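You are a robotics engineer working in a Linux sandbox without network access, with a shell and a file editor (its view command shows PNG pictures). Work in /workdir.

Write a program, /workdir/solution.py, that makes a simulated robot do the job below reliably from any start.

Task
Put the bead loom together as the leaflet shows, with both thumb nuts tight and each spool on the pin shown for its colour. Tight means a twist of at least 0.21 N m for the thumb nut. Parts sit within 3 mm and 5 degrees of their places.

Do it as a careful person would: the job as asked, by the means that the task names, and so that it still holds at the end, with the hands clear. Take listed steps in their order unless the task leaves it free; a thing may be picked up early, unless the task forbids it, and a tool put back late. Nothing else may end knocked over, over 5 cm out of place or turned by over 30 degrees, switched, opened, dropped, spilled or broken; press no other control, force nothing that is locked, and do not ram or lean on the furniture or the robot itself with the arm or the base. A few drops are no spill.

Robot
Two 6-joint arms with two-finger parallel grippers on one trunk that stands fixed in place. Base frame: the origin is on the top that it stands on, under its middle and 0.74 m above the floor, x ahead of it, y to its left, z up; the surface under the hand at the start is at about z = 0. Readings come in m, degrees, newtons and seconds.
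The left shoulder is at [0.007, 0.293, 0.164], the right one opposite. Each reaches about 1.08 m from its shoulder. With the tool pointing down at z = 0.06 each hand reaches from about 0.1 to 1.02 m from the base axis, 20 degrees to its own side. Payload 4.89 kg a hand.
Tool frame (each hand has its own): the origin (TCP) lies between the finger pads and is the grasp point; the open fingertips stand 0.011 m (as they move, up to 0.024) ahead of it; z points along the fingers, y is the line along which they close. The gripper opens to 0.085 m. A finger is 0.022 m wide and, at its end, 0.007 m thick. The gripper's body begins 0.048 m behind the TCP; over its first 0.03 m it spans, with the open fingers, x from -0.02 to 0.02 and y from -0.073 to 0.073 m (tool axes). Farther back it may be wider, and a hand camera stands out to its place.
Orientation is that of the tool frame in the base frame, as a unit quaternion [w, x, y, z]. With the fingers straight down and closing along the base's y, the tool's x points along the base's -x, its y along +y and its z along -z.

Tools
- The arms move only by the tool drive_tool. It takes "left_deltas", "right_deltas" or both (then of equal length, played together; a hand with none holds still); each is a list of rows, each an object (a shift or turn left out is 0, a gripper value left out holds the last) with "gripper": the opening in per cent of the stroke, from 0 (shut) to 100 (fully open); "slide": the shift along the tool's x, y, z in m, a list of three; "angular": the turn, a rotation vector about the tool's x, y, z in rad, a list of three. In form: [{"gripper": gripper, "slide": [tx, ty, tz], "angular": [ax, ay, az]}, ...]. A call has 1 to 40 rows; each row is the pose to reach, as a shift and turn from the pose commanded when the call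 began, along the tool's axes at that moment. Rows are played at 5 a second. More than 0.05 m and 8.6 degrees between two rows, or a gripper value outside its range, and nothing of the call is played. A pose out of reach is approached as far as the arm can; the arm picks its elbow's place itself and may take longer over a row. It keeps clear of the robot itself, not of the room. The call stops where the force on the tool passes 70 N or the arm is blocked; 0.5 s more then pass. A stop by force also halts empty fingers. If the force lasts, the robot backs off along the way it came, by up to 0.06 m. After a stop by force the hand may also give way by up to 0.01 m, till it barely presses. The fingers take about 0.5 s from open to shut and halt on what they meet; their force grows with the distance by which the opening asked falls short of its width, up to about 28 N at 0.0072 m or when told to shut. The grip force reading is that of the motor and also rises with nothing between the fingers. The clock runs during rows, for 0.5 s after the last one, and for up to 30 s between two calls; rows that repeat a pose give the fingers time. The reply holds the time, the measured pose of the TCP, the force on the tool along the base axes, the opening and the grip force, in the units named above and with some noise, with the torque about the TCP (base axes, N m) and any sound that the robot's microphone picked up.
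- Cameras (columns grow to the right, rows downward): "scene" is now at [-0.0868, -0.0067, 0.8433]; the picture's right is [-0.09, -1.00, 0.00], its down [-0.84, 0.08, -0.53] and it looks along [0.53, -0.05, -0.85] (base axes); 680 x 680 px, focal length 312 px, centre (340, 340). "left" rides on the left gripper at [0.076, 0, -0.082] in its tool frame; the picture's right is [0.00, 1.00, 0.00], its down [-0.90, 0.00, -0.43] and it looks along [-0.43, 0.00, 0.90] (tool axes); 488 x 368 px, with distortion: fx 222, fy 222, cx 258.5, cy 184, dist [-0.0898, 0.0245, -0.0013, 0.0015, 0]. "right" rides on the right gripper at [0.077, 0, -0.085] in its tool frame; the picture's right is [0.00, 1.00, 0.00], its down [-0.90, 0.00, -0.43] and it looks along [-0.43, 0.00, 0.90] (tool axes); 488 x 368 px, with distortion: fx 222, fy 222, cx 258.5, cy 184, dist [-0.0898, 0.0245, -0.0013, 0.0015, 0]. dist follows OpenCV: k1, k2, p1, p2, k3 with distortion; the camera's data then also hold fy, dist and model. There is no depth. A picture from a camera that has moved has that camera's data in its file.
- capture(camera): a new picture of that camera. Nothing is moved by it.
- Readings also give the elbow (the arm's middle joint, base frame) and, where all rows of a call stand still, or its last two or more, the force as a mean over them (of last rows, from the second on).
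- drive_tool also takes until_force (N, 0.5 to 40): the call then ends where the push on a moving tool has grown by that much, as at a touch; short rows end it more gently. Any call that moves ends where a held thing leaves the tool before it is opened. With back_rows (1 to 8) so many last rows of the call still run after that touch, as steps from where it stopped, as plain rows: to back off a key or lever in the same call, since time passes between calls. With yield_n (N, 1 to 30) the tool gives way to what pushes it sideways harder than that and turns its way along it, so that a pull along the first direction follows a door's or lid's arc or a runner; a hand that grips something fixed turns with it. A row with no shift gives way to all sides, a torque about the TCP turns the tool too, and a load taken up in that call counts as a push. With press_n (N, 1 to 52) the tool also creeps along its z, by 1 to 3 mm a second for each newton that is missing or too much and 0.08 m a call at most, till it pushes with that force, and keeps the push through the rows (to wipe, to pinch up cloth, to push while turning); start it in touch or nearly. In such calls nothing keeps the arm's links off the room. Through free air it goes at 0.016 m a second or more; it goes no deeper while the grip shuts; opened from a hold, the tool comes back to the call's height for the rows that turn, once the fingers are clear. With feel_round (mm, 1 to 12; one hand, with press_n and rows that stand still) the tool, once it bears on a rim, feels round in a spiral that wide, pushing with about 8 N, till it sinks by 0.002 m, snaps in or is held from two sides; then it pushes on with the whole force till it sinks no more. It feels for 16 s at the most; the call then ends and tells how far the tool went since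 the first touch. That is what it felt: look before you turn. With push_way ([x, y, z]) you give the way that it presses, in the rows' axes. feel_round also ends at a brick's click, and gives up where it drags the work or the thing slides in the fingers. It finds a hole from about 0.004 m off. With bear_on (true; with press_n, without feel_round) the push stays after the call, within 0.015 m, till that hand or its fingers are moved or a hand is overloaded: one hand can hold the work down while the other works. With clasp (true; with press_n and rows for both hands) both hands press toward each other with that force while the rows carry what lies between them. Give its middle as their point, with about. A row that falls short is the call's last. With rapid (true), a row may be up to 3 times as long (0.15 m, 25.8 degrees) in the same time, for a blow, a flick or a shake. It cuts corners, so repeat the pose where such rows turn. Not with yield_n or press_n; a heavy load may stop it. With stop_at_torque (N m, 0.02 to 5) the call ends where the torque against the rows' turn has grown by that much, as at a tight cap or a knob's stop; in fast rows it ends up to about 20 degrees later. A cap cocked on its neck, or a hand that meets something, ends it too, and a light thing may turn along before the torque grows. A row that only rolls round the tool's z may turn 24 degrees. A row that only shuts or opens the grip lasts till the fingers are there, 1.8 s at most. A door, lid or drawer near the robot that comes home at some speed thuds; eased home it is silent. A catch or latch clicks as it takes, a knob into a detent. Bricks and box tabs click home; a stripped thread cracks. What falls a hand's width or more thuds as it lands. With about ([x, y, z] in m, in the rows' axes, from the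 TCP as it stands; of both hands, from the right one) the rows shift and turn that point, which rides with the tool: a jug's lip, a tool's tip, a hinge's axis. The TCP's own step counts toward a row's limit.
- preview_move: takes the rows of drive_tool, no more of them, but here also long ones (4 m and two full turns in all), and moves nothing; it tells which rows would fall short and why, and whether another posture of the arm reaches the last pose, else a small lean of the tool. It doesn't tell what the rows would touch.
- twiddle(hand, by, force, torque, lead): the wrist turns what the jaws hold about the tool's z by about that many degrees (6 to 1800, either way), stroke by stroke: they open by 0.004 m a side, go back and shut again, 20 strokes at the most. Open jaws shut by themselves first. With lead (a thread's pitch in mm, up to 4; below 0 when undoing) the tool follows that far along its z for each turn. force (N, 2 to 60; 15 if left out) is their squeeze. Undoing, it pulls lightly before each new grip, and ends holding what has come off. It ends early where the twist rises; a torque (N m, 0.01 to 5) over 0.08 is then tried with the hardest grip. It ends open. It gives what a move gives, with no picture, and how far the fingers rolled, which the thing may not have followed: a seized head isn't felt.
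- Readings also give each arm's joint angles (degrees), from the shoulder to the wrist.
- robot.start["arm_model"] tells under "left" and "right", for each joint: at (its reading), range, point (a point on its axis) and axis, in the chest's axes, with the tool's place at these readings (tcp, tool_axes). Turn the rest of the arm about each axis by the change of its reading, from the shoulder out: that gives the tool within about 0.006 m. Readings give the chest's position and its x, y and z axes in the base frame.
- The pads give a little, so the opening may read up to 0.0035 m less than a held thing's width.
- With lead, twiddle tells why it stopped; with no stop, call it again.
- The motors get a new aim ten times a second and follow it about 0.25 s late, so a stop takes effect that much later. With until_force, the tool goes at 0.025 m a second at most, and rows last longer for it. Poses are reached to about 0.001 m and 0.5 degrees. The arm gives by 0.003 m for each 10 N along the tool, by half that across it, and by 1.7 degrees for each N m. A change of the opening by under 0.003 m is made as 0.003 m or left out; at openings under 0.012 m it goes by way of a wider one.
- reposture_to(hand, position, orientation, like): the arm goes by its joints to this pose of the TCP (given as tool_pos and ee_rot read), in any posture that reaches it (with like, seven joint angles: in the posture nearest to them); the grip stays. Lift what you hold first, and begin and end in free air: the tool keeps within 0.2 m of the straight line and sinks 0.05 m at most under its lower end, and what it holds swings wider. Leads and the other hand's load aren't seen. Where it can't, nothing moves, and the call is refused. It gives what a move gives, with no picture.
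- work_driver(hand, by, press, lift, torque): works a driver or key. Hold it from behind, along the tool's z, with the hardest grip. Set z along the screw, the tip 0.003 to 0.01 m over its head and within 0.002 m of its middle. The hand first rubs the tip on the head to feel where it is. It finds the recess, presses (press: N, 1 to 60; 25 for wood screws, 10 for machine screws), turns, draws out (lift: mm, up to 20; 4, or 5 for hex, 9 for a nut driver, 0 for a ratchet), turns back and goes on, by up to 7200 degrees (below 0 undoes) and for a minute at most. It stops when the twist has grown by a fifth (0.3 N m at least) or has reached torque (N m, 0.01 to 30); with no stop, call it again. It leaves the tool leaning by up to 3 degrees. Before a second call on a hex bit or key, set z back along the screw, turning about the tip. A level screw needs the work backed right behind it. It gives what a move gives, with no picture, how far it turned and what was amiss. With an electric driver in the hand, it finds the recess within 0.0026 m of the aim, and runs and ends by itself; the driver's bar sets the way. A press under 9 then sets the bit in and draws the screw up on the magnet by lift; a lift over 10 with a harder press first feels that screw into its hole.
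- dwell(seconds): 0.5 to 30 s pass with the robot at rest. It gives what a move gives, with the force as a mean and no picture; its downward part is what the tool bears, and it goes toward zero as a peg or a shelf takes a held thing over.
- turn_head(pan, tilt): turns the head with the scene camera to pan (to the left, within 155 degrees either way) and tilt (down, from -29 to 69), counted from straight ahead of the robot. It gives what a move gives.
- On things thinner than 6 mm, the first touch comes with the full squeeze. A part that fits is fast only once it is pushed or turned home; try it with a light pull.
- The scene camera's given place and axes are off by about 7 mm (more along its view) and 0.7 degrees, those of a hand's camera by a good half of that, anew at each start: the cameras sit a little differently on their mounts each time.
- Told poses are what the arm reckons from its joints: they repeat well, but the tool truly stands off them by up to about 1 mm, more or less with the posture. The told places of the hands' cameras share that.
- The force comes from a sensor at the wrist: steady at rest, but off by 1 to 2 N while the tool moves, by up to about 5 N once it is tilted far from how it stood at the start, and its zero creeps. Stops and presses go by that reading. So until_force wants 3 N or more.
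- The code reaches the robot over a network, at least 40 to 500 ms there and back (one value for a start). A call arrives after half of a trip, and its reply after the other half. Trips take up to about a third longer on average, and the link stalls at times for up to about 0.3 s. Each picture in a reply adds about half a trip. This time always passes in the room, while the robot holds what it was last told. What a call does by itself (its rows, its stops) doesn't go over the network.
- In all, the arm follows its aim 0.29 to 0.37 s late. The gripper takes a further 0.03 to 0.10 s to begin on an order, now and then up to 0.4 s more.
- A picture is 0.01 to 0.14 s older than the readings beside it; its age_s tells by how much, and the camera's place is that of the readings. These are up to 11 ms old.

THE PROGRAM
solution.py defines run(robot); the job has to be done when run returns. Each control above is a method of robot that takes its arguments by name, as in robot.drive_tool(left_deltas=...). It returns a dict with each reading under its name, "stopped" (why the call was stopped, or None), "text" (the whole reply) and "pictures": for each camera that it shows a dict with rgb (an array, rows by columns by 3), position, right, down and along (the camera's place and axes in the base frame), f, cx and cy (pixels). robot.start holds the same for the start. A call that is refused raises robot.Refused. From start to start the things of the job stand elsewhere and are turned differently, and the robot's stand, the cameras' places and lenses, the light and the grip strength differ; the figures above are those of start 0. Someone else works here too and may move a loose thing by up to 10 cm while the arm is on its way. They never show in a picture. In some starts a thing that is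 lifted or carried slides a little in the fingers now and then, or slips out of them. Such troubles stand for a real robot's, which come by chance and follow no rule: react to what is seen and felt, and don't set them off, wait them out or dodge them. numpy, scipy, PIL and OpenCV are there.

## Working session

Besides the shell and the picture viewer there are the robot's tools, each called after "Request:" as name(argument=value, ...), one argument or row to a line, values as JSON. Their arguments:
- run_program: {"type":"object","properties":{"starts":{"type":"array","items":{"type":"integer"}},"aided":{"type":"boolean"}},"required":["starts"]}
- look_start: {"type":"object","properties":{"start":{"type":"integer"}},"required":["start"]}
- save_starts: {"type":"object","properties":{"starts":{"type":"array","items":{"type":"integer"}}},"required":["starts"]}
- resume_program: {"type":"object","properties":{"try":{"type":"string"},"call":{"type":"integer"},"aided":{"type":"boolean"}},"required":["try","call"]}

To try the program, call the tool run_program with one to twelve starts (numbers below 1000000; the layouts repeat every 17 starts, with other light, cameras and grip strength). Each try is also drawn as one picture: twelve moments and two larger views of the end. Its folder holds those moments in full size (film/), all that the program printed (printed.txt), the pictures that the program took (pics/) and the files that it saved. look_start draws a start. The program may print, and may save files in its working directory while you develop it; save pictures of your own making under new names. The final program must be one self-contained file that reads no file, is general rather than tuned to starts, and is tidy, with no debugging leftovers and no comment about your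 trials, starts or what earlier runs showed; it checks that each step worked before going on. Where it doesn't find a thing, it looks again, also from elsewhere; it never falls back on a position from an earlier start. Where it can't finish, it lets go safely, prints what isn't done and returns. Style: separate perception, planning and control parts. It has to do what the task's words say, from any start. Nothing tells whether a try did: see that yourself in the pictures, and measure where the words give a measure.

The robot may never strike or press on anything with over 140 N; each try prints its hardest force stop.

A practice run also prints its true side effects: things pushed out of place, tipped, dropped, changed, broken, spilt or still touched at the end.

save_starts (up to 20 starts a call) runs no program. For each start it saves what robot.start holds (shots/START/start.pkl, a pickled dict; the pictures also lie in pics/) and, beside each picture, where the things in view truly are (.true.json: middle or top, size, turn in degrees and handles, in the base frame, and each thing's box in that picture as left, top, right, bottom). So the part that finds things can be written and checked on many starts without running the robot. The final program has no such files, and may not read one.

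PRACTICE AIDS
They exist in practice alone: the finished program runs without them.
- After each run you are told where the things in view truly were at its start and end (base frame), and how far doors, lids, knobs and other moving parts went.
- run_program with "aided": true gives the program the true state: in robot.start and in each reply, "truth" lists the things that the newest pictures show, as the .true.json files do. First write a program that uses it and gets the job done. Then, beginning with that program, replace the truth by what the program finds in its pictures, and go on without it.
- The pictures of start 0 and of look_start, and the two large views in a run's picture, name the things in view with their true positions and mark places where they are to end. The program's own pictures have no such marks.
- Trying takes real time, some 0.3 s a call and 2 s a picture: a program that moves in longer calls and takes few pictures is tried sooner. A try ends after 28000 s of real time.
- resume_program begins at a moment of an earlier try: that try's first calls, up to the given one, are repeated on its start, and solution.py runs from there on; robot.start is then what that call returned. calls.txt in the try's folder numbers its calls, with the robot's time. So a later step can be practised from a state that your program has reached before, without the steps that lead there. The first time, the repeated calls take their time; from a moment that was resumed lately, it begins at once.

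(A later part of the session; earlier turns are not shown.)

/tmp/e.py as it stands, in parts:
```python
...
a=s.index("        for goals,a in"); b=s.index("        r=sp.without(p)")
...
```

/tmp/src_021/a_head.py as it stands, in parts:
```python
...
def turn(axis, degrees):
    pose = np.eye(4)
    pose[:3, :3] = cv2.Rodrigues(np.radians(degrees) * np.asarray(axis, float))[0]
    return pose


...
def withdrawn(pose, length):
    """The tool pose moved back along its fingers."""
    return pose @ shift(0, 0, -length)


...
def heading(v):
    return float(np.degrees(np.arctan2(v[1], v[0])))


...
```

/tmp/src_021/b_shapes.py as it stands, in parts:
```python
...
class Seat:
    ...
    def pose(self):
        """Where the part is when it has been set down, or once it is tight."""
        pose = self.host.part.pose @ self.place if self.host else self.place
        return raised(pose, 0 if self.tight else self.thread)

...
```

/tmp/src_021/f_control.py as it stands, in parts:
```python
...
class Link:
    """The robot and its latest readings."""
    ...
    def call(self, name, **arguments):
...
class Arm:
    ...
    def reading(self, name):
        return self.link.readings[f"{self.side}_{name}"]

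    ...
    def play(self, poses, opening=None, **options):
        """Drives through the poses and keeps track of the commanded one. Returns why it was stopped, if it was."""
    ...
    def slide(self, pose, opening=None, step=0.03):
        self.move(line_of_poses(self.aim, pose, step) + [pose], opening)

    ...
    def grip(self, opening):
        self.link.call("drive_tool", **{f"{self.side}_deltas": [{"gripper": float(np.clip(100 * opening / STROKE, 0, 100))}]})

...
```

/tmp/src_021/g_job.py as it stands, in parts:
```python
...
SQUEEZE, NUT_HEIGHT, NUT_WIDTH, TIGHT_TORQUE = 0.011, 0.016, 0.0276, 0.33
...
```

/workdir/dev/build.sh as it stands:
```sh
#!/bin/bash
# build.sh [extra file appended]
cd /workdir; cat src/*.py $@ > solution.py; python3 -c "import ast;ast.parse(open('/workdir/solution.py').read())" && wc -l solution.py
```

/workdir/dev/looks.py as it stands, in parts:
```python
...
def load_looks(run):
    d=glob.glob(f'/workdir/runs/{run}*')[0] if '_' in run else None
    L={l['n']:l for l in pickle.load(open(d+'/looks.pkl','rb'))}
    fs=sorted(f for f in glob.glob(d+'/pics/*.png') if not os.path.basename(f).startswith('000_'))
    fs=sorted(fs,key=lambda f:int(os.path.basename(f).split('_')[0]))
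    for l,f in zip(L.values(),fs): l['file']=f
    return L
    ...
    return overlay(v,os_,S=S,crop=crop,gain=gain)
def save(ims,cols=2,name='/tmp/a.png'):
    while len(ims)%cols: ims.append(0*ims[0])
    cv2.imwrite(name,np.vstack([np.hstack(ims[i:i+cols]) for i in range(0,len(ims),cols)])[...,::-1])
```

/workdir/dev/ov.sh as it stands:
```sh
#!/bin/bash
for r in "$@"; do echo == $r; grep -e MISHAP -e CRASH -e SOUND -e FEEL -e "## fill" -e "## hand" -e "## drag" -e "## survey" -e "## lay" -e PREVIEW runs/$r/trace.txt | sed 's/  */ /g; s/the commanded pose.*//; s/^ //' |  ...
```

Request:
run_program(
  starts=[85,89,92,94,96,97,86,87,88,90,98,100],
  aided=true,
)

```text
start 85: the program ran to its end; ended at 982 s after 471 calls; force stops 0; side effects: none; picture: runs/021_start85/film.png
truly, at the start (base frame, m): loom bed middle [0.289, -0.037, 0.024], turned -97.0 degrees; end frame middle [0.349, 0.228, 0.044], turned 87.0 degrees; warp roller middle [0.214, 0.333, 0.02], turned 92.0 degrees; spring comb middle [0.335, 0.38, 0.025], turned -90.0 degrees; thread spool middle [0.224, 0.284, 0.027], turned -96.0 degrees; end frame middle [0.335, -0.292, 0.044], turned 0.0 degrees; warp roller middle [0.335, -0.384, 0.021], turned -90.0 degrees; spring comb middle [0.335, -0.45, 0.025], turned -90.0 degrees; thumb nut middle [0.223, 0.205, 0.017], turned 90.0 degrees; thumb nut middle [0.255, -0.29, 0.017], turned 90.0 degrees; leaflet middle [0.52, -0.035, 0.133], turned -90.0 degrees; parts board middle [0.295, 0.29, 0.009], turned -90.0 degrees; parts board middle [0.295, -0.36, 0.009], turned -90.0 degrees
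truly, at the end (base frame, m): loom bed middle [0.292, -0.04, 0.024], turned -97.0 degrees; end frame middle [0.307, 0.074, 0.053], turned 83.0 degrees; warp roller middle [0.311, 0.105, 0.068], turned -97.0 degrees; spring comb middle [0.307, 0.08, 0.088], turned -97.0 degrees; thread spool middle [0.324, -0.082, 0.036], turned 77.0 degrees; end frame middle [0.279, -0.154, 0.053], turned -97.0 degrees; warp roller middle [0.275, -0.186, 0.068], turned -97.0 degrees; spring comb middle [0.278, -0.161, 0.088], turned 83.0 degrees; thread spool middle [0.333, -0.006, 0.036], turned -21.0 degrees; bead dish middle [0.268, -0.037, 0.028], turned -63.0 degrees; thumb nut middle [0.303, 0.044, 0.036], turned 132.0 degrees; thumb nut middle [0.282, -0.124, 0.036], turned 87.0 degrees; parts board middle [0.295, -0.36, 0.009], turned -90.0 degrees; parts board middle [0.295, 0.29, 0.009], turned -90.0 degrees; leaflet middle [0.52, -0.035, 0.133], turned -90.0 degrees; club t-shirt middle [0.241, 0.739, 0.04], its own corners (two of the hem, then the upper outer ends) [[0.23, 0.775, 0.006], [0.216, 0.751, 0.006], [0.26, 0.667, 0.005], [0.176, 0.842, 0.005]], the middle of its top edge [0.269, 0.796, 0.008], 19% lying open
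The loom is put together.

start 89: the program ran to its end; ended at 1167 s after 531 calls; force stops 0; side effects: none; picture: runs/021_start89/film.png
truly, at the start (base frame, m): loom bed middle [0.171, 0.065, 0.024], turned 104.0 degrees; end frame middle [0.286, 0.322, 0.044], turned 0.0 degrees; warp roller middle [0.286, 0.414, 0.021], turned -90.0 degrees; spring comb middle [0.286, 0.48, 0.025], turned -90.0 degrees; thread spool middle [0.184, 0.46, 0.027], turned 97.0 degrees; end frame middle [0.285, -0.192, 0.044], turned 0.0 degrees; warp roller middle [0.285, -0.284, 0.021], turned -90.0 degrees; spring comb middle [0.285, -0.35, 0.025], turned -90.0 degrees; thread spool middle [0.16, -0.225, 0.027], turned -72.0 degrees; bead dish middle [0.179, -0.322, 0.019], turned -90.0 degrees; thumb nut middle [0.312, 0.198, 0.008], turned 123.0 degrees; thumb nut middle [0.191, -0.16, 0.017], turned -55.0 degrees; leaflet middle [0.47, 0.065, 0.133], turned -90.0 degrees; parts board middle [0.246, 0.39, 0.009], turned -90.0 degrees; parts board middle [0.245, -0.26, 0.009], turned -90.0 degrees
truly, at the end (base frame, m): loom bed middle [0.178, 0.066, 0.024], turned 105.0 degrees; end frame middle [0.147, 0.178, 0.053], turned 106.0 degrees; warp roller middle [0.139, 0.208, 0.068], turned -74.0 degrees; spring comb middle [0.146, 0.184, 0.088], turned -74.0 degrees; thread spool middle [0.134, 0.093, 0.036], turned 56.0 degrees; end frame middle [0.208, -0.044, 0.053], turned -75.0 degrees; warp roller middle [0.217, -0.075, 0.068], turned -75.0 degrees; spring comb middle [0.209, -0.051, 0.088], turned 105.0 degrees; thread spool middle [0.153, 0.02, 0.036], turned 33.0 degrees; bead dish middle [0.201, 0.073, 0.028], turned -104.0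 degrees; thumb nut middle [0.155, 0.148, 0.036], turned -58.0 degrees; thumb nut middle [0.2, -0.015, 0.036], turned -32.0 degrees; parts board middle [0.246, 0.392, 0.009], turned -90.0 degrees; parts board middle [0.245, -0.259, 0.009], turned -90.0 degrees; leaflet middle [0.47, 0.065, 0.133], turned -90.0 degrees
The loom is put together.

start 92: the program ran to its end; ended at 1249 s after 498 calls; force stops 0; side effects: none; picture: runs/021_start92/film.png
truly, at the start (base frame, m): loom bed middle [0.232, -0.035, 0.024], turned -87.0 degrees; end frame middle [0.285, 0.222, 0.044], turned 0.0 degrees; warp roller middle [0.285, 0.314, 0.021], turned -90.0 degrees; spring comb middle [0.285, 0.38, 0.025], turned -90.0 degrees; thread spool middle [0.18, 0.324, 0.027], turned 76.0 degrees; end frame middle [0.286, -0.292, 0.044], turned 0.0 degrees; warp roller middle [0.322, -0.425, 0.02], turned 94.0 degrees; spring comb middle [0.286, -0.45, 0.025], turned -90.0 degrees; thread spool middle [0.196, -0.359, 0.027], turned -113.0 degrees; bead dish middle [0.18, -0.422, 0.019], turned -90.0 degrees; thumb nut middle [0.15, 0.256, 0.017], turned 135.0 degrees; thumb nut middle [0.188, -0.287, 0.017], turned -178.0 degrees; leaflet middle [0.481, -0.022, 0.133], turned -90.0 degrees; parts board middle [0.246, -0.36, 0.009], turned -90.0 degrees
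truly, at the end (base frame, m): loom bed middle [0.237, -0.033, 0.024], turned -87.0 degrees; end frame middle [0.231, 0.082, 0.053], turned 93.0 degrees; warp roller middle [0.23, 0.114, 0.068], turned 93.0 degrees; spring comb middle [0.231, 0.089, 0.088], turned 93.0 degrees; thread spool middle [0.275, -0.069, 0.036], turned -103.0 degrees; end frame middle [0.243, -0.147, 0.053], turned -87.0 degrees; warp roller middle [0.246, -0.178, 0.068], turned 93.0 degrees; spring comb middle [0.244, -0.153, 0.088], turned 93.0 degrees; thread spool middle [0.271, 0.007, 0.036], turned 83.0 degrees; bead dish middle [0.213, -0.034, 0.028], turned -177.0 degrees; thumb nut middle [0.232, 0.052, 0.036], turned -7.0 degrees; thumb nut middle [0.241, -0.118, 0.036], turned 55.0 degrees; parts board middle [0.248, -0.361, 0.009], turned -91.0 degrees; parts board middle [0.245, 0.29, 0.009], turned -90.0 degrees; leaflet middle [0.481, -0.022, 0.133], turned -90.0 degrees
The loom is put together.

start 94: the program ran to its end; ended at 841 s after 423 calls; force stops 0; side effects: none; picture: runs/021_start94/film.png
truly, at the start (base frame, m): loom bed middle [0.27, 0.053, 0.024], turned -84.0 degrees; end frame middle [0.335, 0.322, 0.044], turned 0.0 degrees; warp roller middle [0.335, 0.414, 0.021], turned -90.0 degrees; spring comb middle [0.335, 0.48, 0.025], turned -90.0 degrees; thread spool middle [0.23, 0.421, 0.027], turned 160.0 degrees; end frame middle [0.371, -0.215, 0.044], turned -172.0 degrees; warp roller middle [0.331, -0.289, 0.021], turned -87.0 degrees; spring comb middle [0.335, -0.355, 0.025], turned -87.0 degrees; thread spool middle [0.381, -0.072, 0.018], turned 48.0 degrees; thumb nut middle [0.228, 0.331, 0.017], turned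 -103.0 degrees; leaflet middle [0.52, 0.065, 0.133], turned -90.0 degrees; parts board middle [0.289, -0.268, 0.009], turned -87.0 degrees; parts board middle [0.295, 0.39, 0.009], turned -90.0 degrees
truly, at the end (base frame, m): loom bed middle [0.271, 0.054, 0.024], turned -84.0 degrees; end frame middle [0.259, 0.168, 0.053], turned 96.0 degrees; warp roller middle [0.256, 0.199, 0.068], turned -84.0 degrees; spring comb middle [0.258, 0.174, 0.088], turned 96.0 degrees; thread spool middle [0.31, 0.019, 0.036], turned 62.0 degrees; end frame middle [0.282, -0.06, 0.053], turned -84.0 degrees; warp roller middle [0.286, -0.092, 0.068], turned -84.0 degrees; spring comb middle [0.283, -0.067, 0.088], turned -84.0 degrees; thread spool middle [0.303, 0.096, 0.036], turned 164.0 degrees; bead dish middle [0.247, 0.051, 0.028], turned -158.0 degrees; thumb nut middle [0.262, 0.138, 0.036], turned -153.0 degrees; thumb nut middle [0.279, -0.031, 0.036], turned 160.0 degrees; parts board middle [0.295, 0.39, 0.009], turned -90.0 degrees; parts board middle [0.29, -0.268, 0.009], turned -87.0 degrees; leaflet middle [0.52, 0.065, 0.133], turned -90.0 degrees
The loom is put together.

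start 96: the program ran to its end; ended at 892 s after 434 calls; force stops 0; side effects: none; picture: runs/021_start96/film.png
truly, at the start (base frame, m): loom bed middle [0.237, -0.039, 0.024], turned -94.0 degrees; end frame middle [0.341, 0.237, 0.044], turned -65.0 degrees; warp roller middle [0.194, 0.356, 0.02], turned 55.0 degrees; spring comb middle [0.335, 0.38, 0.025], turned -90.0 degrees; thread spool middle [0.347, 0.124, 0.018], turned 129.0 degrees; end frame middle [0.335, -0.292, 0.044], turned 0.0 degrees; warp roller middle [0.335, -0.384, 0.021], turned -90.0 degrees; spring comb middle [0.335, -0.45, 0.025], turned -90.0 degrees; thumb nut middle [0.195, 0.213, 0.017], turned -156.0 degrees; thumb nut middle [0.223, -0.275, 0.017], turned 90.0 degrees; leaflet middle [0.524, -0.067, 0.133], turned -88.0 degrees
truly, at the end (base frame, m): loom bed middle [0.246, -0.038, 0.024], turned -93.0 degrees; end frame middle [0.253, 0.076, 0.053], turned 87.0 degrees; warp roller middle [0.256, 0.107, 0.068], turned 87.0 degrees; spring comb middle [0.254, 0.083, 0.088], turned -93.0 degrees; thread spool middle [0.28, -0.078, 0.036], turned 33.0 degrees; end frame middle [0.24, -0.154, 0.053], turned -93.0 degrees; warp roller middle [0.238, -0.185, 0.068], turned -93.0 degrees; spring comb middle [0.24, -0.16, 0.088], turned -93.0 degrees; thread spool middle [0.285, -0.003, 0.036], turned -115.0 degrees; bead dish middle [0.223, -0.037, 0.028], turned 72.0 degrees; thumb nut middle [0.251, 0.046, 0.036], turned -116.0 degrees; thumb nut middle [0.241, -0.123, 0.036], turned 47.0 degrees; parts board middle [0.295, -0.36, 0.009], turned -90.0 degrees; parts board middle [0.295, 0.29, 0.009], turned -90.0 degrees; leaflet middle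 [0.524, -0.067, 0.133], turned -88.0 degrees
The loom is put together.

start 97: the program ran to its end; ended at 918 s after 461 calls; force stops 0; side effects: none; picture: runs/021_start97/film.png
truly, at the start (base frame, m): loom bed middle [0.255, -0.024, 0.024], turned 103.0 degrees; end frame middle [0.301, 0.216, 0.044], turned 176.0 degrees; warp roller middle [0.335, 0.314, 0.021], turned -90.0 degrees; spring comb middle [0.335, 0.38, 0.025], turned -90.0 degrees; thread spool middle [0.209, 0.216, 0.027], turned 157.0 degrees; end frame middle [0.335, -0.292, 0.044], turned 0.0 degrees; warp roller middle [0.335, -0.384, 0.021], turned -90.0 degrees; spring comb middle [0.335, -0.45, 0.025], turned -90.0 degrees; thumb nut middle [0.243, 0.348, 0.017], turned -124.0 degrees; thumb nut middle [0.205, -0.232, 0.013], turned -34.0 degrees; leaflet middle [0.526, -0.054, 0.133], turned -90.0 degrees; parts board middle [0.295, -0.36, 0.009], turned -90.0 degrees
truly, at the end (base frame, m): loom bed middle [0.254, -0.023, 0.024], turned 104.0 degrees; end frame middle [0.227, 0.089, 0.053], turned 103.0 degrees; warp roller middle [0.221, 0.121, 0.068], turned 103.0 degrees; spring comb middle [0.226, 0.096, 0.088], turned 104.0 degrees; thread spool middle [0.21, 0.006, 0.036], turned -113.0 degrees; end frame middle [0.281, -0.134, 0.053], turned -77.0 degrees; warp roller middle [0.287, -0.165, 0.068], turned -77.0 degrees; spring comb middle [0.282, -0.141, 0.088], turned 103.0 degrees; thread spool middle [0.228, -0.068, 0.036], turned 67.0 degrees; bead dish middle [0.278, -0.017, 0.028], turned -92.0 degrees; thumb nut middle [0.234, 0.06, 0.036], turned -176.0 degrees; thumb nut middle [0.274, -0.106, 0.036], turned 46.0 degrees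; parts board middle [0.295, -0.36, 0.009], turned -90.0 degrees; parts board middle [0.295, 0.291, 0.009], turned -90.0 degrees; leaflet middle [0.526, -0.054, 0.133], turned -90.0 degrees
The loom is put together.

start 86: the program ran to its end; ended at 913 s after 425 calls; force stops 0; side effects: none; picture: runs/021_start86/film.png
truly, at the start (base frame, m): loom bed middle [0.222, -0.025, 0.024], turned -82.0 degrees; end frame middle [0.335, 0.222, 0.044], turned 0.0 degrees; warp roller middle [0.335, 0.314, 0.021], turned -90.0 degrees; spring comb middle [0.335, 0.38, 0.025], turned -90.0 degrees; thread spool middle [0.243, 0.338, 0.027], turned -112.0 degrees; end frame middle [0.335, -0.292, 0.044], turned 0.0 degrees; warp roller middle [0.335, -0.384, 0.021], turned -90.0 degrees; spring comb middle [0.335, -0.45, 0.025], turned -90.0 degrees; thread spool middle [0.25, -0.321, 0.027], turned -50.0 degrees; bead dish middle [0.229, -0.422, 0.019], turned -90.0 degrees; thumb nut middle [0.251, 0.201, 0.017], turned 166.0 degrees; thumb nut middle [0.202, -0.264, 0.017], turned 121.0 degrees; leaflet middle [0.525, -0.035, 0.133], turned -90.0 degrees; parts board middle [0.295, -0.36, 0.009], turned -90.0 degrees; leaflet middle [0.519, -0.365, 0.813], turned -90.0 degrees
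truly, at the end (base frame, m): loom bed middle [0.223, -0.03, 0.024], turned -83.0 degrees; end frame middle [0.209, 0.083, 0.053], turned 97.0 degrees; warp roller middle [0.205, 0.115, 0.068], turned 97.0 degrees; spring comb middle [0.208, 0.09, 0.088], turned -84.0 degrees; thread spool middle [0.263, -0.063, 0.036], turned -164.0 degrees; end frame middle [0.238, -0.144, 0.053], turned -83.0 degrees; warp roller middle [0.243, -0.175, 0.068], turned -83.0 degrees; spring comb middle [0.238, -0.151, 0.088], turned 97.0 degrees; thread spool middle [0.253, 0.012, 0.036], turned 61.0 degrees; bead dish middle [0.199, -0.034, 0.028], turned 175.0 degrees; thumb nut middle [0.212, 0.054, 0.036], turned -132.0 degrees; thumb nut middle [0.234, -0.114, 0.036], turned -19.0 degrees; parts board middle [0.295, -0.36, 0.009], turned -90.0 degrees; parts board middle [0.295, 0.29, 0.009], turned -90.0 degrees; leaflet middle [0.525, -0.035, 0.133], turned -90.0 degrees; club t-shirt middle [0.241, 0.739, 0.04], its own corners (two of the hem, then the upper outer ends) [[0.23, 0.775, 0.006], [0.216, 0.751, 0.006], [0.26, 0.667, 0.005], [0.176, 0.842, 0.005]], the middle of its top edge [0.269, 0.796, 0.008], 19% lying open
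The loom is put together.

start 87: the program ran to its end; ended at 844 s after 440 calls; force stops 0; side effects: none; picture: runs/021_start87/film.png
truly, at the start (base frame, m): loom bed middle [0.27, 0.01, 0.024], turned -110.0 degrees; end frame middle [0.385, 0.272, 0.044], turned 0.0 degrees; warp roller middle [0.385, 0.364, 0.021], turned -90.0 degrees; spring comb middle [0.385, 0.43, 0.025], turned -90.0 degrees; thread spool middle [0.264, 0.275, 0.027], turned -75.0 degrees; end frame middle [0.385, -0.242, 0.044], turned 0.0 degrees; warp roller middle [0.385, -0.334, 0.021], turned -90.0 degrees; spring comb middle [0.385, -0.4, 0.025], turned -90.0 degrees; thread spool middle [0.261, -0.311, 0.027], turned 119.0 degrees; bead dish middle [0.279, -0.372, 0.019], turned -90.0 degrees; thumb nut middle [0.279, 0.38, 0.017], turned 75.0 degrees; thumb nut middle [0.298, -0.213, 0.017], turned 21.0 degrees; leaflet middle [0.577, 0.009, 0.133], turned -89.0 degrees; parts board middle [0.345, -0.31, 0.009], turned -90.0 degrees; parts board middle [0.345, 0.34, 0.009], turned -90.0 degrees
truly, at the end (base frame, m): loom bed middle [0.269, 0.003, 0.024], turned -110.0 degrees; end frame middle [0.309, 0.111, 0.053], turned 69.0 degrees; warp roller middle [0.321, 0.14, 0.068], turned -111.0 degrees; spring comb middle [0.312, 0.117, 0.088], turned -111.0 degrees; thread spool middle [0.29, -0.046, 0.036], turned 169.0 degrees; end frame middle [0.23, -0.106, 0.053], turned -111.0 degrees; warp roller middle [0.218, -0.136, 0.068], turned 69.0 degrees; spring comb middle [0.227, -0.112, 0.088], turned -111.0 degrees; thread spool middle [0.316, 0.025, 0.036], turned -38.0 degrees; bead dish middle [0.246, 0.011, 0.028], turned 88.0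 degrees; thumb nut middle [0.299, 0.082, 0.036], turned 1.0 degrees; thumb nut middle [0.24, -0.077, 0.036], turned -25.0 degrees; parts board middle [0.345, 0.339, 0.009], turned -90.0 degrees; parts board middle [0.346, -0.311, 0.009], turned -91.0 degrees
The loom is put together.

start 88: the program ran to its end; ended at 932 s after 447 calls; force stops 0; side effects: none; picture: runs/021_start88/film.png
truly, at the start (base frame, m): loom bed middle [0.281, 0.016, 0.024], turned -53.0 degrees; end frame middle [0.406, 0.291, 0.044], turned -99.0 degrees; warp roller middle [0.242, 0.389, 0.02], turned -60.0 degrees; spring comb middle [0.385, 0.43, 0.025], turned -90.0 degrees; thread spool middle [0.243, 0.317, 0.027], turned -55.0 degrees; end frame middle [0.378, -0.26, 0.044], turned -3.0 degrees; warp roller middle [0.373, -0.351, 0.021], turned -93.0 degrees; spring comb middle [0.369, -0.417, 0.025], turned -93.0 degrees; thread spool middle [0.263, -0.296, 0.027], turned -93.0 degrees; bead dish middle [0.265, -0.383, 0.019], turned -93.0 degrees; thumb nut middle [0.309, 0.228, 0.017], turned 32.0 degrees; thumb nut middle [0.267, -0.236, 0.017], turned 87.0 degrees; leaflet middle [0.575, -0.024, 0.133], turned -91.0 degrees; parts board middle [0.334, -0.325, 0.009], turned -93.0 degrees; parts board middle [0.345, 0.34, 0.009], turned -90.0 degrees
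truly, at the end (base frame, m): loom bed middle [0.288, 0.016, 0.024], turned -54.0 degrees; end frame middle [0.221, 0.109, 0.053], turned 126.0 degrees; warp roller middle [0.202, 0.135, 0.068], turned -54.0 degrees; spring comb middle [0.216, 0.114, 0.088], turned -54.0 degrees; thread spool middle [0.34, 0.006, 0.036], turned 173.0 degrees; end frame middle [0.355, -0.077, 0.053], turned -55.0 degrees; warp roller middle [0.373, -0.104, 0.068], turned -55.0 degrees; spring comb middle [0.359, -0.083, 0.088], turned -55.0 degrees; thread spool middle [0.295, 0.068, 0.036], turned -148.0 degrees; bead dish middle [0.269, 0.002, 0.028], turned -44.0 degrees; thumb nut middle [0.238, 0.085, 0.036], turned -141.0 degrees; thumb nut middle [0.337, -0.053, 0.036], turned 12.0 degrees; parts board middle [0.345, 0.34, 0.009], turned -90.0 degrees; parts board middle [0.334, -0.326, 0.009], turned -93.0 degrees
The loom is put together.

start 90: the program ran to its end; ended at 784 s after 420 calls; force stops 0; side effects: none; picture: runs/021_start90/film.png
truly, at the start (base frame, m): loom bed middle [0.33, -0.045, 0.024], turned -86.0 degrees; end frame middle [0.445, 0.226, 0.044], turned 56.0 degrees; warp roller middle [0.342, 0.302, 0.021], turned -12.0 degrees; spring comb middle [0.435, 0.38, 0.025], turned -90.0 degrees; thread spool middle [0.476, 0.114, 0.018], turned -26.0 degrees; end frame middle [0.435, -0.292, 0.044], turned 0.0 degrees; warp roller middle [0.435, -0.384, 0.021], turned -90.0 degrees; spring comb middle [0.435, -0.45, 0.025], turned -90.0 degrees; thread spool middle [0.347, -0.356, 0.027], turned 86.0 degrees; bead dish middle [0.329, -0.422, 0.019], turned -90.0 degrees; thumb nut middle [0.342, 0.201, 0.017], turned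 135.0 degrees; thumb nut middle [0.306, -0.279, 0.017], turned 86.0 degrees; leaflet middle [0.62, -0.035, 0.133], turned -90.0 degrees; parts board middle [0.395, -0.36, 0.009], turned -90.0 degrees; parts board middle [0.395, 0.29, 0.009], turned -90.0 degrees
truly, at the end (base frame, m): loom bed middle [0.335, -0.045, 0.024], turned -88.0 degrees; end frame middle [0.33, 0.07, 0.053], turned 92.0 degrees; warp roller middle [0.328, 0.102, 0.068], turned 92.0 degrees; spring comb middle [0.33, 0.077, 0.088], turned -88.0 degrees; thread spool middle [0.372, -0.082, 0.036], turned -116.0 degrees; end frame middle [0.34, -0.16, 0.053], turned -88.0 degrees; warp roller middle [0.341, -0.192, 0.068], turned -88.0 degrees; spring comb middle [0.34, -0.166, 0.088], turned -88.0 degrees; thread spool middle [0.37, -0.005, 0.036], turned -47.0 degrees; bead dish middle [0.31, -0.046, 0.028], turned -133.0 degrees; thumb nut middle [0.331, 0.04, 0.036], turned 179.0 degrees; thumb nut middle [0.338, -0.13, 0.036], turned -30.0 degrees; parts board middle [0.395, -0.36, 0.009], turned -90.0 degrees; parts board middle [0.395, 0.29, 0.009], turned -90.0 degrees
The loom is put together.

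start 98: the program ran to its end; ended at 1030 s after 445 calls; force stops 0; side effects: none; picture: runs/021_start98/film.png
truly, at the start (base frame, m): loom bed middle [0.244, -0.024, 0.024], turned -91.0 degrees; end frame middle [0.335, 0.222, 0.044], turned 0.0 degrees; warp roller middle [0.335, 0.314, 0.021], turned -90.0 degrees; spring comb middle [0.335, 0.38, 0.025], turned -90.0 degrees; thread spool middle [0.2, 0.362, 0.027], turned 125.0 degrees; end frame middle [0.332, -0.284, 0.044], turned -1.0 degrees; warp roller middle [0.331, -0.376, 0.021], turned -91.0 degrees; spring comb middle [0.329, -0.442, 0.025], turned -91.0 degrees; thumb nut middle [0.198, 0.281, 0.017], turned -88.0 degrees; thumb nut middle [0.221, -0.265, 0.017], turned 89.0 degrees; leaflet middle [0.529, -0.066, 0.133], turned -90.0 degrees; parts board middle [0.291, -0.351, 0.009], turned -91.0 degrees
truly, at the end (base frame, m): loom bed middle [0.247, -0.022, 0.024], turned -91.0 degrees; end frame middle [0.248, 0.093, 0.053], turned 89.0 degrees; warp roller middle [0.248, 0.124, 0.068], turned -91.0 degrees; spring comb middle [0.249, 0.099, 0.088], turned 89.0 degrees; thread spool middle [0.282, -0.06, 0.036], turned -158.0 degrees; end frame middle [0.244, -0.137, 0.053], turned -92.0 degrees; warp roller middle [0.244, -0.168, 0.068], turned -92.0 degrees; spring comb middle [0.245, -0.144, 0.088], turned 88.0 degrees; thread spool middle [0.283, 0.016, 0.036], turned 163.0 degrees; bead dish middle [0.223, -0.021, 0.028], turned 163.0 degrees; thumb nut middle [0.248, 0.063, 0.036], turned -123.0 degrees; thumb nut middle [0.245, -0.107, 0.036], turned -7.0 degrees; parts board middle [0.291, -0.352, 0.009], turned -91.0 degrees; parts board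 middle [0.295, 0.29, 0.009], turned -90.0 degrees; leaflet middle [0.529, -0.066, 0.133], turned -90.0 degrees; club t-shirt middle [0.241, 0.739, 0.04], its own corners (two of the hem, then the upper outer ends) [[0.23, 0.775, 0.006], [0.216, 0.751, 0.006], [0.26, 0.667, 0.005], [0.176, 0.842, 0.005]], the middle of its top edge [0.269, 0.796, 0.008], 19% lying open
The loom is put together.

start 100: the program ran to its end; ended at 930 s after 434 calls; force stops 0; side effects: none; picture: runs/021_start100/film.png
truly, at the start (base frame, m): loom bed middle [0.24, -0.103, 0.024], turned -130.0 degrees; end frame middle [0.335, 0.172, 0.044], turned 0.0 degrees; warp roller middle [0.335, 0.264, 0.021], turned -90.0 degrees; spring comb middle [0.335, 0.33, 0.025], turned -90.0 degrees; thread spool middle [0.247, 0.086, 0.013], turned -6.0 degrees; end frame middle [0.335, -0.342, 0.044], turned 0.0 degrees; warp roller middle [0.335, -0.434, 0.021], turned -90.0 degrees; spring comb middle [0.335, -0.5, 0.025], turned -90.0 degrees; thread spool middle [0.242, -0.387, 0.027], turned -23.0 degrees; bead dish middle [0.229, -0.472, 0.019], turned -90.0 degrees; thumb nut middle [0.227, 0.282, 0.017], turned 75.0 degrees; thumb nut middle [0.202, -0.319, 0.017], turned 58.0 degrees; leaflet middle [0.526, -0.1, 0.133], turned -89.0 degrees; parts board middle [0.295, -0.41, 0.009], turned -90.0 degrees
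truly, at the end (base frame, m): loom bed middle [0.24, -0.102, 0.024], turned -131.0 degrees; end frame middle [0.316, -0.015, 0.053], turned 49.0 degrees; warp roller middle [0.337, 0.008, 0.068], turned -131.0 degrees; spring comb middle [0.32, -0.011, 0.088], turned -131.0 degrees; thread spool middle [0.241, -0.154, 0.036], turned 129.0 degrees; end frame middle [0.164, -0.189, 0.053], turned -131.0 degrees; warp roller middle [0.142, -0.213, 0.068], turned 49.0 degrees; spring comb middle [0.159, -0.194, 0.088], turned -131.0 degrees; thread spool middle [0.292, -0.097, 0.036], turned -4.0 degrees; bead dish middle [0.221, -0.086, 0.028], turned 36.0 degrees; thumb nut middle [0.296, -0.038, 0.036], turned -90.0 degrees; thumb nut middle [0.184, -0.166, 0.036], turned 157.0 degrees; parts board middle [0.295, -0.41, 0.009], turned -90.0 degrees; parts board middle [0.295, 0.24, 0.009], turned -90.0 degrees; leaflet middle [0.526, -0.1, 0.133], turned -89.0 degrees; club t-shirt middle [0.242, 0.689, 0.04], its own corners (two of the hem, then the upper outer ends) [[0.23, 0.725, 0.006], [0.216, 0.701, 0.006], [0.26, 0.617, 0.005], [0.176, 0.792, 0.005]], the middle of its top edge [0.269, 0.746, 0.008], 19% lying open
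The loom is put together.
```

```bash
cd /workdir; for r in runs/021_*; do echo "== ${r##*/}"; grep -e MISHAP -e CRASH -e SOUND -e "## hand" -e "## drag" -e "## lay" -e PREVIEW $r/trace.txt | sed 's/  */ /g; s/the commanded pose.*//' | cut -c1-140; grep -c FEEL $r/trace.txt; done | tr '\n' ' ' | sed 's/== /\n/g'; python3 -c "
from PIL import Image; print(Image.open('/workdir/runs/021_start97/film.png').size)"; ls runs/021_start97/film
```

```text
021_start100 390 852 MISHAP the dish is not where it was 1 
021_start85 1 
021_start86 1 
021_start87 370 721 MISHAP the blue is not where it was 2 
021_start88  45 78 MISHAP the frame is not where it was 3 
021_start89 274 564 MISHAP there is no room to grip the roller that way 287 583 SOUND ['heard: thud'] 287 583 MISHAP the left arm was stopped: stopped in row 6 (left hand): the held thing left the tool;  352 766 MISHAP the right comb does not go in 352 766 ## lay_aside 7 
021_start90 0 
021_start92 3 
021_start94 0 
021_start96 4 
021_start97  68 110 MISHAP the frame is not where it was 3 
021_start98 401 930 MISHAP there is no room to grip the dish that way 2 (1280, 1000)
00_0s.png
01_27s.png
02_86s.png
03_115s.png
04_150s.png
05_200s.png
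06_288s.png
07_362s.png
08_450s.png
09_567s.png
10_779s.png
11_918s.png
```

View /workdir/runs/021_start97/film.png

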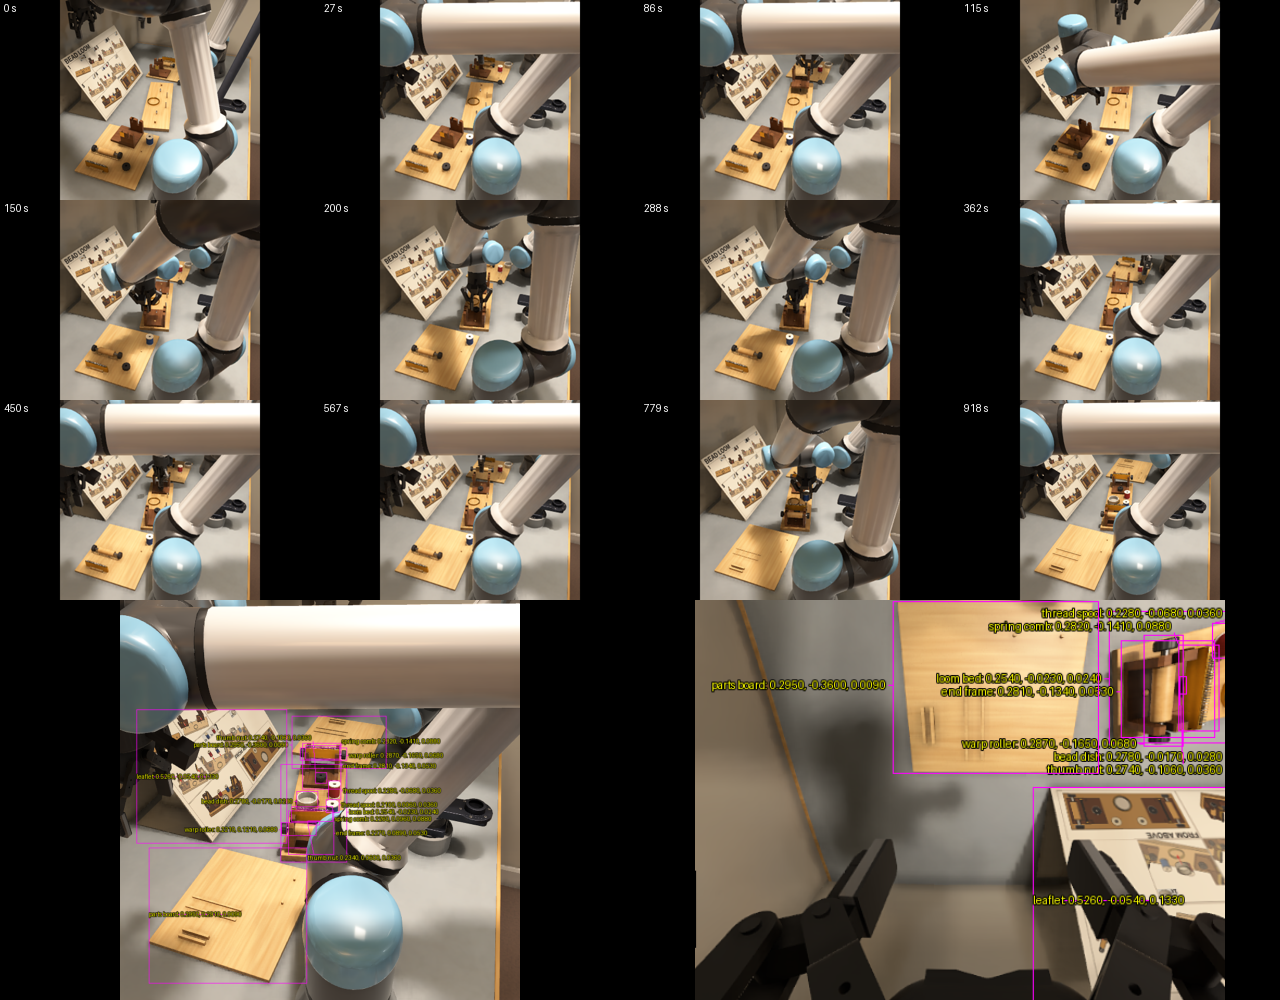

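```bash
cd /workdir; ls runs/021_start97/pics | tail -4; cat runs/021_start97/pics/$(ls runs/021_start97/pics | grep json | tail -1) | head -c 600; cat > dev/endpics.py <<'E'
# endpics.py run [k] : the k-th last picture of each start, turned and cropped round the picture's middle
import sys,glob,os,cv2,numpy as np
k=int(sys.argv[2]) if len(sys.argv)>2 else 2; ims=[]
for d in sorted(glob.glob('/workdir/runs/%s_*'%sys.argv[1]),key=lambda d:int(d.split('start')[1])):
    fs=sorted(glob.glob(d+'/pics/*.png'),key=lambda f:int(os.path.basename(f).split('_')[0]))
    im=cv2.imread(fs[-k])[::-1,::-1]; h,w=im.shape[:2]; im=im[max(0,h//2-105):h//2+105, w//2-15-190:w//2-15+190]
    im=cv2.resize(np.clip(im*(130/im.mean()),0,255).astype(np.uint8),(532,294),interpolation=cv2.INTER_CUBIC)
    cv2.putText(im,d.split('start')[1],(5,22),0,.7,(0,255,255),2); ims.append(im)
while len(ims)%3: ims.append(0*ims[0])
cv2.imwrite('/tmp/a.png',np.vstack([np.hstack(ims[i:i+3]) for i in range(0,len(ims),3)]))
E
python3 dev/endpics.py 021
```

```text
504_right.json
504_right.png
507_right.json
507_right.png
{"position": [0.2818, -0.0951, 0.2679], "right": [-0.9403, -0.3403, -0.0003], "down": [-0.3245, 0.8966, 0.3013], "along": [-0.1022, 0.2834, -0.9535], "f": 222.0, "cx": 258.5, "cy": 184.0, "fy": 222.0, "dist": [-0.0898, 0.0245, -0.0013, 0.0015, 0], "model": "radial", "age_s": 0.053}
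```

View /tmp/a.png

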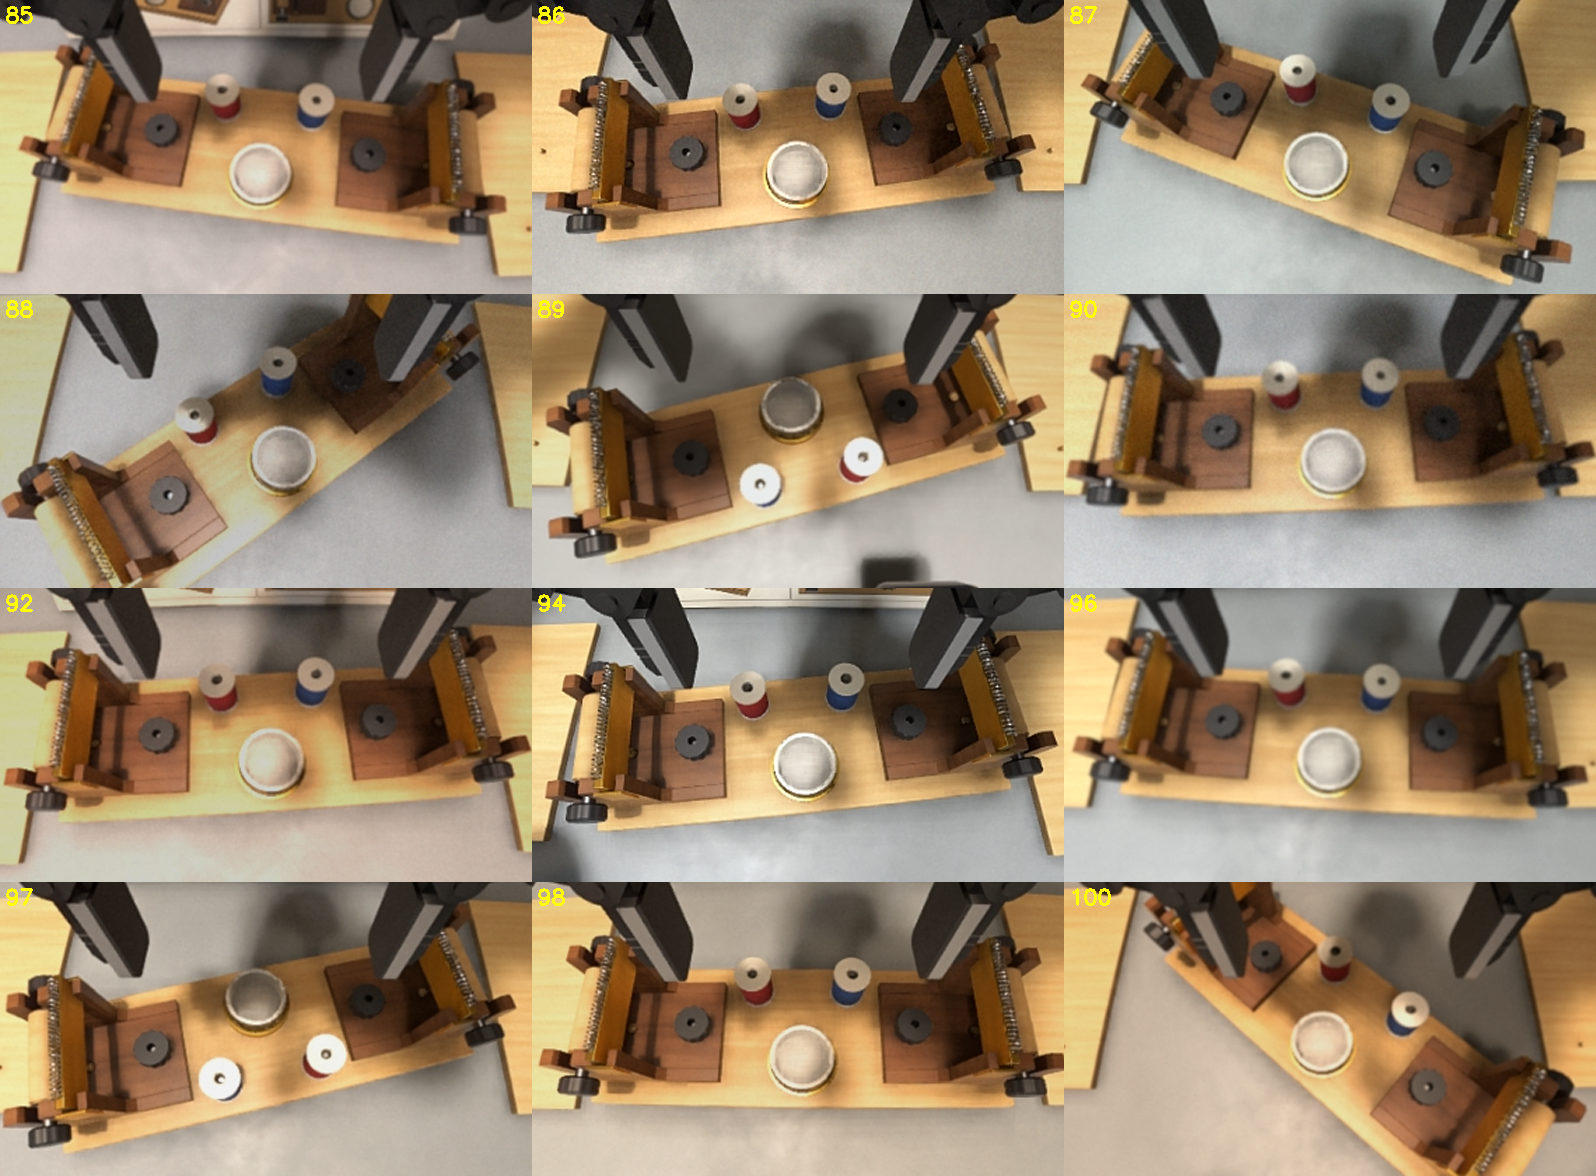

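```bash
cd /workdir; for r in runs/021_*; do echo -n "${r##*start}: "; grep -e "stop_at_torque" -e "## tighten" $r/trace.txt | awk '/## tighten/{printf " | "; next} {for(i=1;i<=NF;i++) if($i=="Tz") printf "%s%s ", $(i+1), (/stopped/?"*":"")}'; echo; done; grep "stop_at_torque" runs/021_start85/trace.txt | tail -1 | cut -c1-300
cat > dev/final.py <<'E'
import sys,glob,pickle,numpy as np
P={'end frame':[(115,0,53)],'thumb nut':[(85,0,36)],'warp roller':[(147,0,68)],'spring comb':[(122,0,88)],'thread spool':[(38,36,36)],'bead dish':[(0,-24.5,28)]}
for d in sorted(glob.glob('/workdir/runs/%s_*'%sys.argv[1])):
    L=pickle.load(open(d+'/looks.pkl','rb'))[-3:]; T={(t['name'],*np.round(t['centre'],2)):t for l in L for t in l['truth']}
    bed=[t for t in T.values() if t['name']=='loom bed'][0]; a=np.radians(bed['yaw']); R=np.array([[np.cos(a),np.sin(a),0],[-np.sin(a),np.cos(a),0],[0,0,1]]); w={}
    for t in T.values():
        if t['name'] in P:
            q=R@(np.array(t['centre'])-(*bed['centre'][:2],0))*1000; q[0]=abs(q[0]); e=np.linalg.norm(q-P[t['name']][0]); w[t['name']]=max(w.get(t['name'],(0,0)),(round(e,1),t['tilt']))
    print(d[-3:],len(T),{k.split()[1]:(float(v[0]),v[1]) for k,v in w.items()})
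E
python3 dev/final.py 021
```

```text
100:  | -0.22* -0.13*  | -0.13* -0.01* 
85:  | -0.12* 0.09*  | -0.10* 0.08* 
86:  | -0.12* -0.26*  | -0.28* -0.26* 
87:  | -0.14* 0.12*  | -0.25* -0.23* 
88:  | -0.04* -0.20*  | -0.28* 0.07* 
89:  | -0.18* -0.05*  | -0.14* -0.08* 
90:  | 0.13 -0.01* -0.15*  | 0.17 -0.21* -0.15* 
92:  | 0.09 -0.14* -0.17*  | 0.26 0.18 -0.17* -0.12* 
94:  | 0.21 -0.19* -0.21*  | 0.36 -0.14* -0.13* 
96:  | -0.17* -0.14*  | -0.16* -0.08* 
97:  | -0.20* -0.11*  | 0.03* -0.29* 
98:  | 0.26 0.01* -0.17*  | -0.10* -0.11* 
238   503       play r 37 {'press_n': 12, 'stop_at_torque': 0.33} (282.6,-124.5,54.6 y159.7 t0.4) e [ 0.22 -0.24  0.  ] F [1.1 0.7 0.6] Tz 0.08 op 27.2 stopped in row..the amount asked; the commanded pose is now the measured one
100 16 {'frame': (0.6, 0), 'roller': (1.6, 9), 'comb': (1.1, 0), 'spool': (1.3, 180), 'dish': (0.5, 1), 'nut': (0.3, 0)}
t85 15 {'frame': (1.0, 0), 'roller': (1.4, 9), 'comb': (1.1, 0), 'spool': (0.9, 0), 'dish': (0.3, 0), 'nut': (0.7, 0)}
t86 15 {'frame': (1.1, 0), 'roller': (2.3, 9), 'comb': (1.1, 0), 'spool': (1.1, 0), 'dish': (1.1, 0), 'nut': (0.7, 0)}
t87 15 {'frame': (1.0, 0), 'roller': (2.1, 9), 'comb': (1.4, 0), 'spool': (1.4, 0), 'dish': (0.4, 0), 'nut': (1.3, 0)}
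t88 15 {'frame': (0.6, 0), 'roller': (1.8, 9), 'comb': (0.8, 0), 'spool': (0.7, 0), 'dish': (0.9, 0), 'nut': (1.0, 0)}
t89 15 {'frame': (1.5, 0), 'roller': (1.4, 9), 'comb': (1.0, 0), 'spool': (0.7, 0), 'dish': (0.9, 0), 'nut': (1.1, 0)}
t90 15 {'frame': (1.0, 0), 'roller': (1.9, 9), 'comb': (1.2, 0), 'spool': (0.8, 0), 'dish': (0.5, 0), 'nut': (1.0, 0)}
t92 15 {'frame': (0.8, 0), 'roller': (2.2, 117), 'comb': (1.9, 0), 'spool': (0.2, 0), 'dish': (0.5, 0), 'nut': (0.6, 0)}
t94 15 {'frame': (1.1, 0), 'roller': (1.2, 9), 'comb': (1.4, 0), 'spool': (1.2, 0), 'dish': (0.6, 0), 'nut': (1.0, 0)}
t96 16 {'frame': (1.3, 0), 'roller': (2.9, 27), 'comb': (1.8, 0), 'spool': (1.5, 0), 'dish': (1.5, 0), 'nut': (1.0, 0)}
t97 15 {'frame': (1.0, 0), 'roller': (2.9, 9), 'comb': (1.6, 0), 'spool': (0.8, 0), 'dish': (0.2, 0), 'nut': (0.8, 0)}
t98 16 {'frame': (1.0, 0), 'roller': (1.8, 9), 'comb': (1.0, 0), 'spool': (0.9, 0), 'dish': (0.8, 0), 'nut': (0.5, 0)}
```

```bash
cd /workdir; grep -n "## tighten" runs/021_start92/trace.txt; awk '$1>=236 && $1<=262' runs/021_start92/trace.txt | sed 's/  */ /g; s/e \[[^]]*\]//; s/stopped in row.*/STOP/' | cut -c1-170 | sed -n '1,30p'
```

```text
137:147   319 ## tighten
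223:234   546 ## tighten
236 548 play r 3 {'rapid': True} (238.4,-119.0,148.0 y52.0 t0.2)  F [-0.2 0.4 -0.1] Tz -0.03 op 0.0 
237 552 play r 18 {'rapid': True} (240.3,-118.4,118.1 y-177.1 t0.3)  F [0. 0.5 0.5] Tz 0.01 op 36.8 
238 554 play r 3 {} (239.8,-118.4,77.9 y-177.3 t0.3)  F [-0.1 0.4 0.3] Tz 0.01 op 36.8 
239 556 play r 7 {'until_force': 5} (240.9,-118.8,58.0 y-177.6 t0.2)  F [-0.4 0.1 0.4] Tz 0.00 op 36.8 
240 558 play r 4 {} (240.9,-118.7,58.2 y-161.4 t0.1)  F [-0.2 0.5 0.5] Tz 0.01 op 36.8 
241 560 grip 0 -> 27.6 F [-1.3 0.9 1.9] 26.9
242 569 play r 37 {'press_n': 12, 'stop_at_torque': 0.33} (241.6,-119.3,54.7 y167.3 t0.3)  F [-0.3 -3.9 9.2] Tz 0.26 op 27.2 
243 571 grip 37 -> 37.2 F [-0.1 0.5 0.4] 0.2
244 573 play r 6 {} (240.2,-118.7,55.1 y-161.4 t0.2)  F [-0.1 0.3 -0.1] Tz -0.01 op 37.2 
245 575 grip 0 -> 27.2 F [-1.4 -0.6 0.4] 27.4
246 587 play r 37 {'press_n': 12, 'stop_at_torque': 0.33} (240.8,-118.9,52.0 y167.1 t0.2)  F [ 1.3 -2.2 14.3] Tz 0.18 op 27.6 
247 589 grip 37 -> 36.4 F [-0.2 0.3 0.4] 0.2
248 591 play r 6 {} (239.2,-118.7,53.8 y-162.1 t0.1)  F [-0.1 0.6 0. ] Tz -0.03 op 36.4 
249 592 grip 0 -> 27.6 F [ 0.3 0.9 -0.3] 26.9
250 598 play r 37 {'press_n': 12, 'stop_at_torque': 0.33} (240.1,-118.2,52.8 y-171.6 t0.4)  F [0.1 0.3 0.4] Tz -0.17 op 27.2 STOP
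251 599 grip 37 -> 37.2 F [-0.4 0.4 0.1] 0.0
252 601 play r 3 {} (240.0,-118.3,57.7 y-161.0 t0.1)  F [-0.3 0.1 -0.3] Tz -0.03 op 37.2 
253 602 grip 0 -> 27.6 F [-0.7 0.1 -0.4] 26.6
254 608 play r 37 {'press_n': 12, 'stop_at_torque': 0.33} (240.8,-118.3,56.4 y-171.9 t0.5)  F [-0.7 1.5 0.4] Tz -0.12 op 27.2 STOP
255 609 grip 37 -> 36.4 F [-0.5 0.5 0.2] 0.2
256 610 play r 2 {} (240.9,-118.3,58.6 y-176.8 t0.5)  F [-0.1 0.5 -0.2] Tz -0.02 op 36.4 
257 612 play r 3 {} (239.9,-119.2,117.8 y-177.1 t0.1)  F [-0.2 0.7 -0.2] Tz -0.04 op 36.4 
257 612 ## fill right roller
257 612 plan roller (323.1,-426.0,20.1 y-87.7 t2.0) None 14.2s
257 612 plan roller (323.1,-426.0,20.1 y-87.7 t2.0) None 15.6s
257 612 ## review
259 642 play r 3 {'rapid': True} (239.6,-118.9,132.9 y-177.1 t0.1)  F [-0.2 0.3 -0.4] Tz -0.03 op 36.4 
260 645 play r 10 {'rapid': True} (328.0,-412.1,173.0 y70.1 t8.0)  F [-0.3 0.5 0. ] Tz -0.02 op 85.2 
```

```bash
cd /workdir; cat > dev/torq.py <<'E'


def run(robot):
    link = Link(robot); link.readings.setdefault('arm_model', None)
    class A(Arm):
        def __init__(self, link, side): self.link, self.side = link, side; self.aim = self.pose; self.load = None
    arm = A(link, 'right'); out = open('m.txt', 'w')
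    def truth():
        t = link.call('capture', camera='right')['truth']
        n = min((x for x in t if x['name'] == 'thumb nut'), key=lambda x: np.linalg.norm(x['centre'] - arm.pose[:3, 3]))
        return n['yaw'], n['centre'], [x['yaw'] for x in t if x['name'] == 'loom bed']
    def show(tag, t=False): print(tag, 'yaw %.1f' % heading(arm.pose[:3, 0]), 'F', np.round(arm.reading('contact_force'), 1), 'Tz %.2f' % arm.reading('torque')[2], truth() if t else '', file=out, flush=True)
    middle = withdrawn(arm.pose, -0.06)
    show('start', True)
    for rep in range(2):
        arm.slide(middle @ turn(Z, -16)); show('free')
        arm.grip(0); show('gripped', True)
        base = arm.aim
        for a in range(0, 26, 2):
            arm.play([arm.aim @ turn(Z, 2 * (a > 0))] * 4, press_n=12); show('a%d' % a, a % 4 == 0)
            if arm.reading('torque')[2] > 0.5: break
        arm.grip(NUT_WIDTH + 0.009); show('open', True)
    arm.slide(middle); arm.slide(withdrawn(middle, 0.06))
E
dev/build.sh dev/torq.py; sed -n '256,258p' runs/021_start92/calls.txt
```

```text
2276 solution.py
256 610.4 s drive_tool
257 612.0 s drive_tool
258 640.2 s preview_move
```

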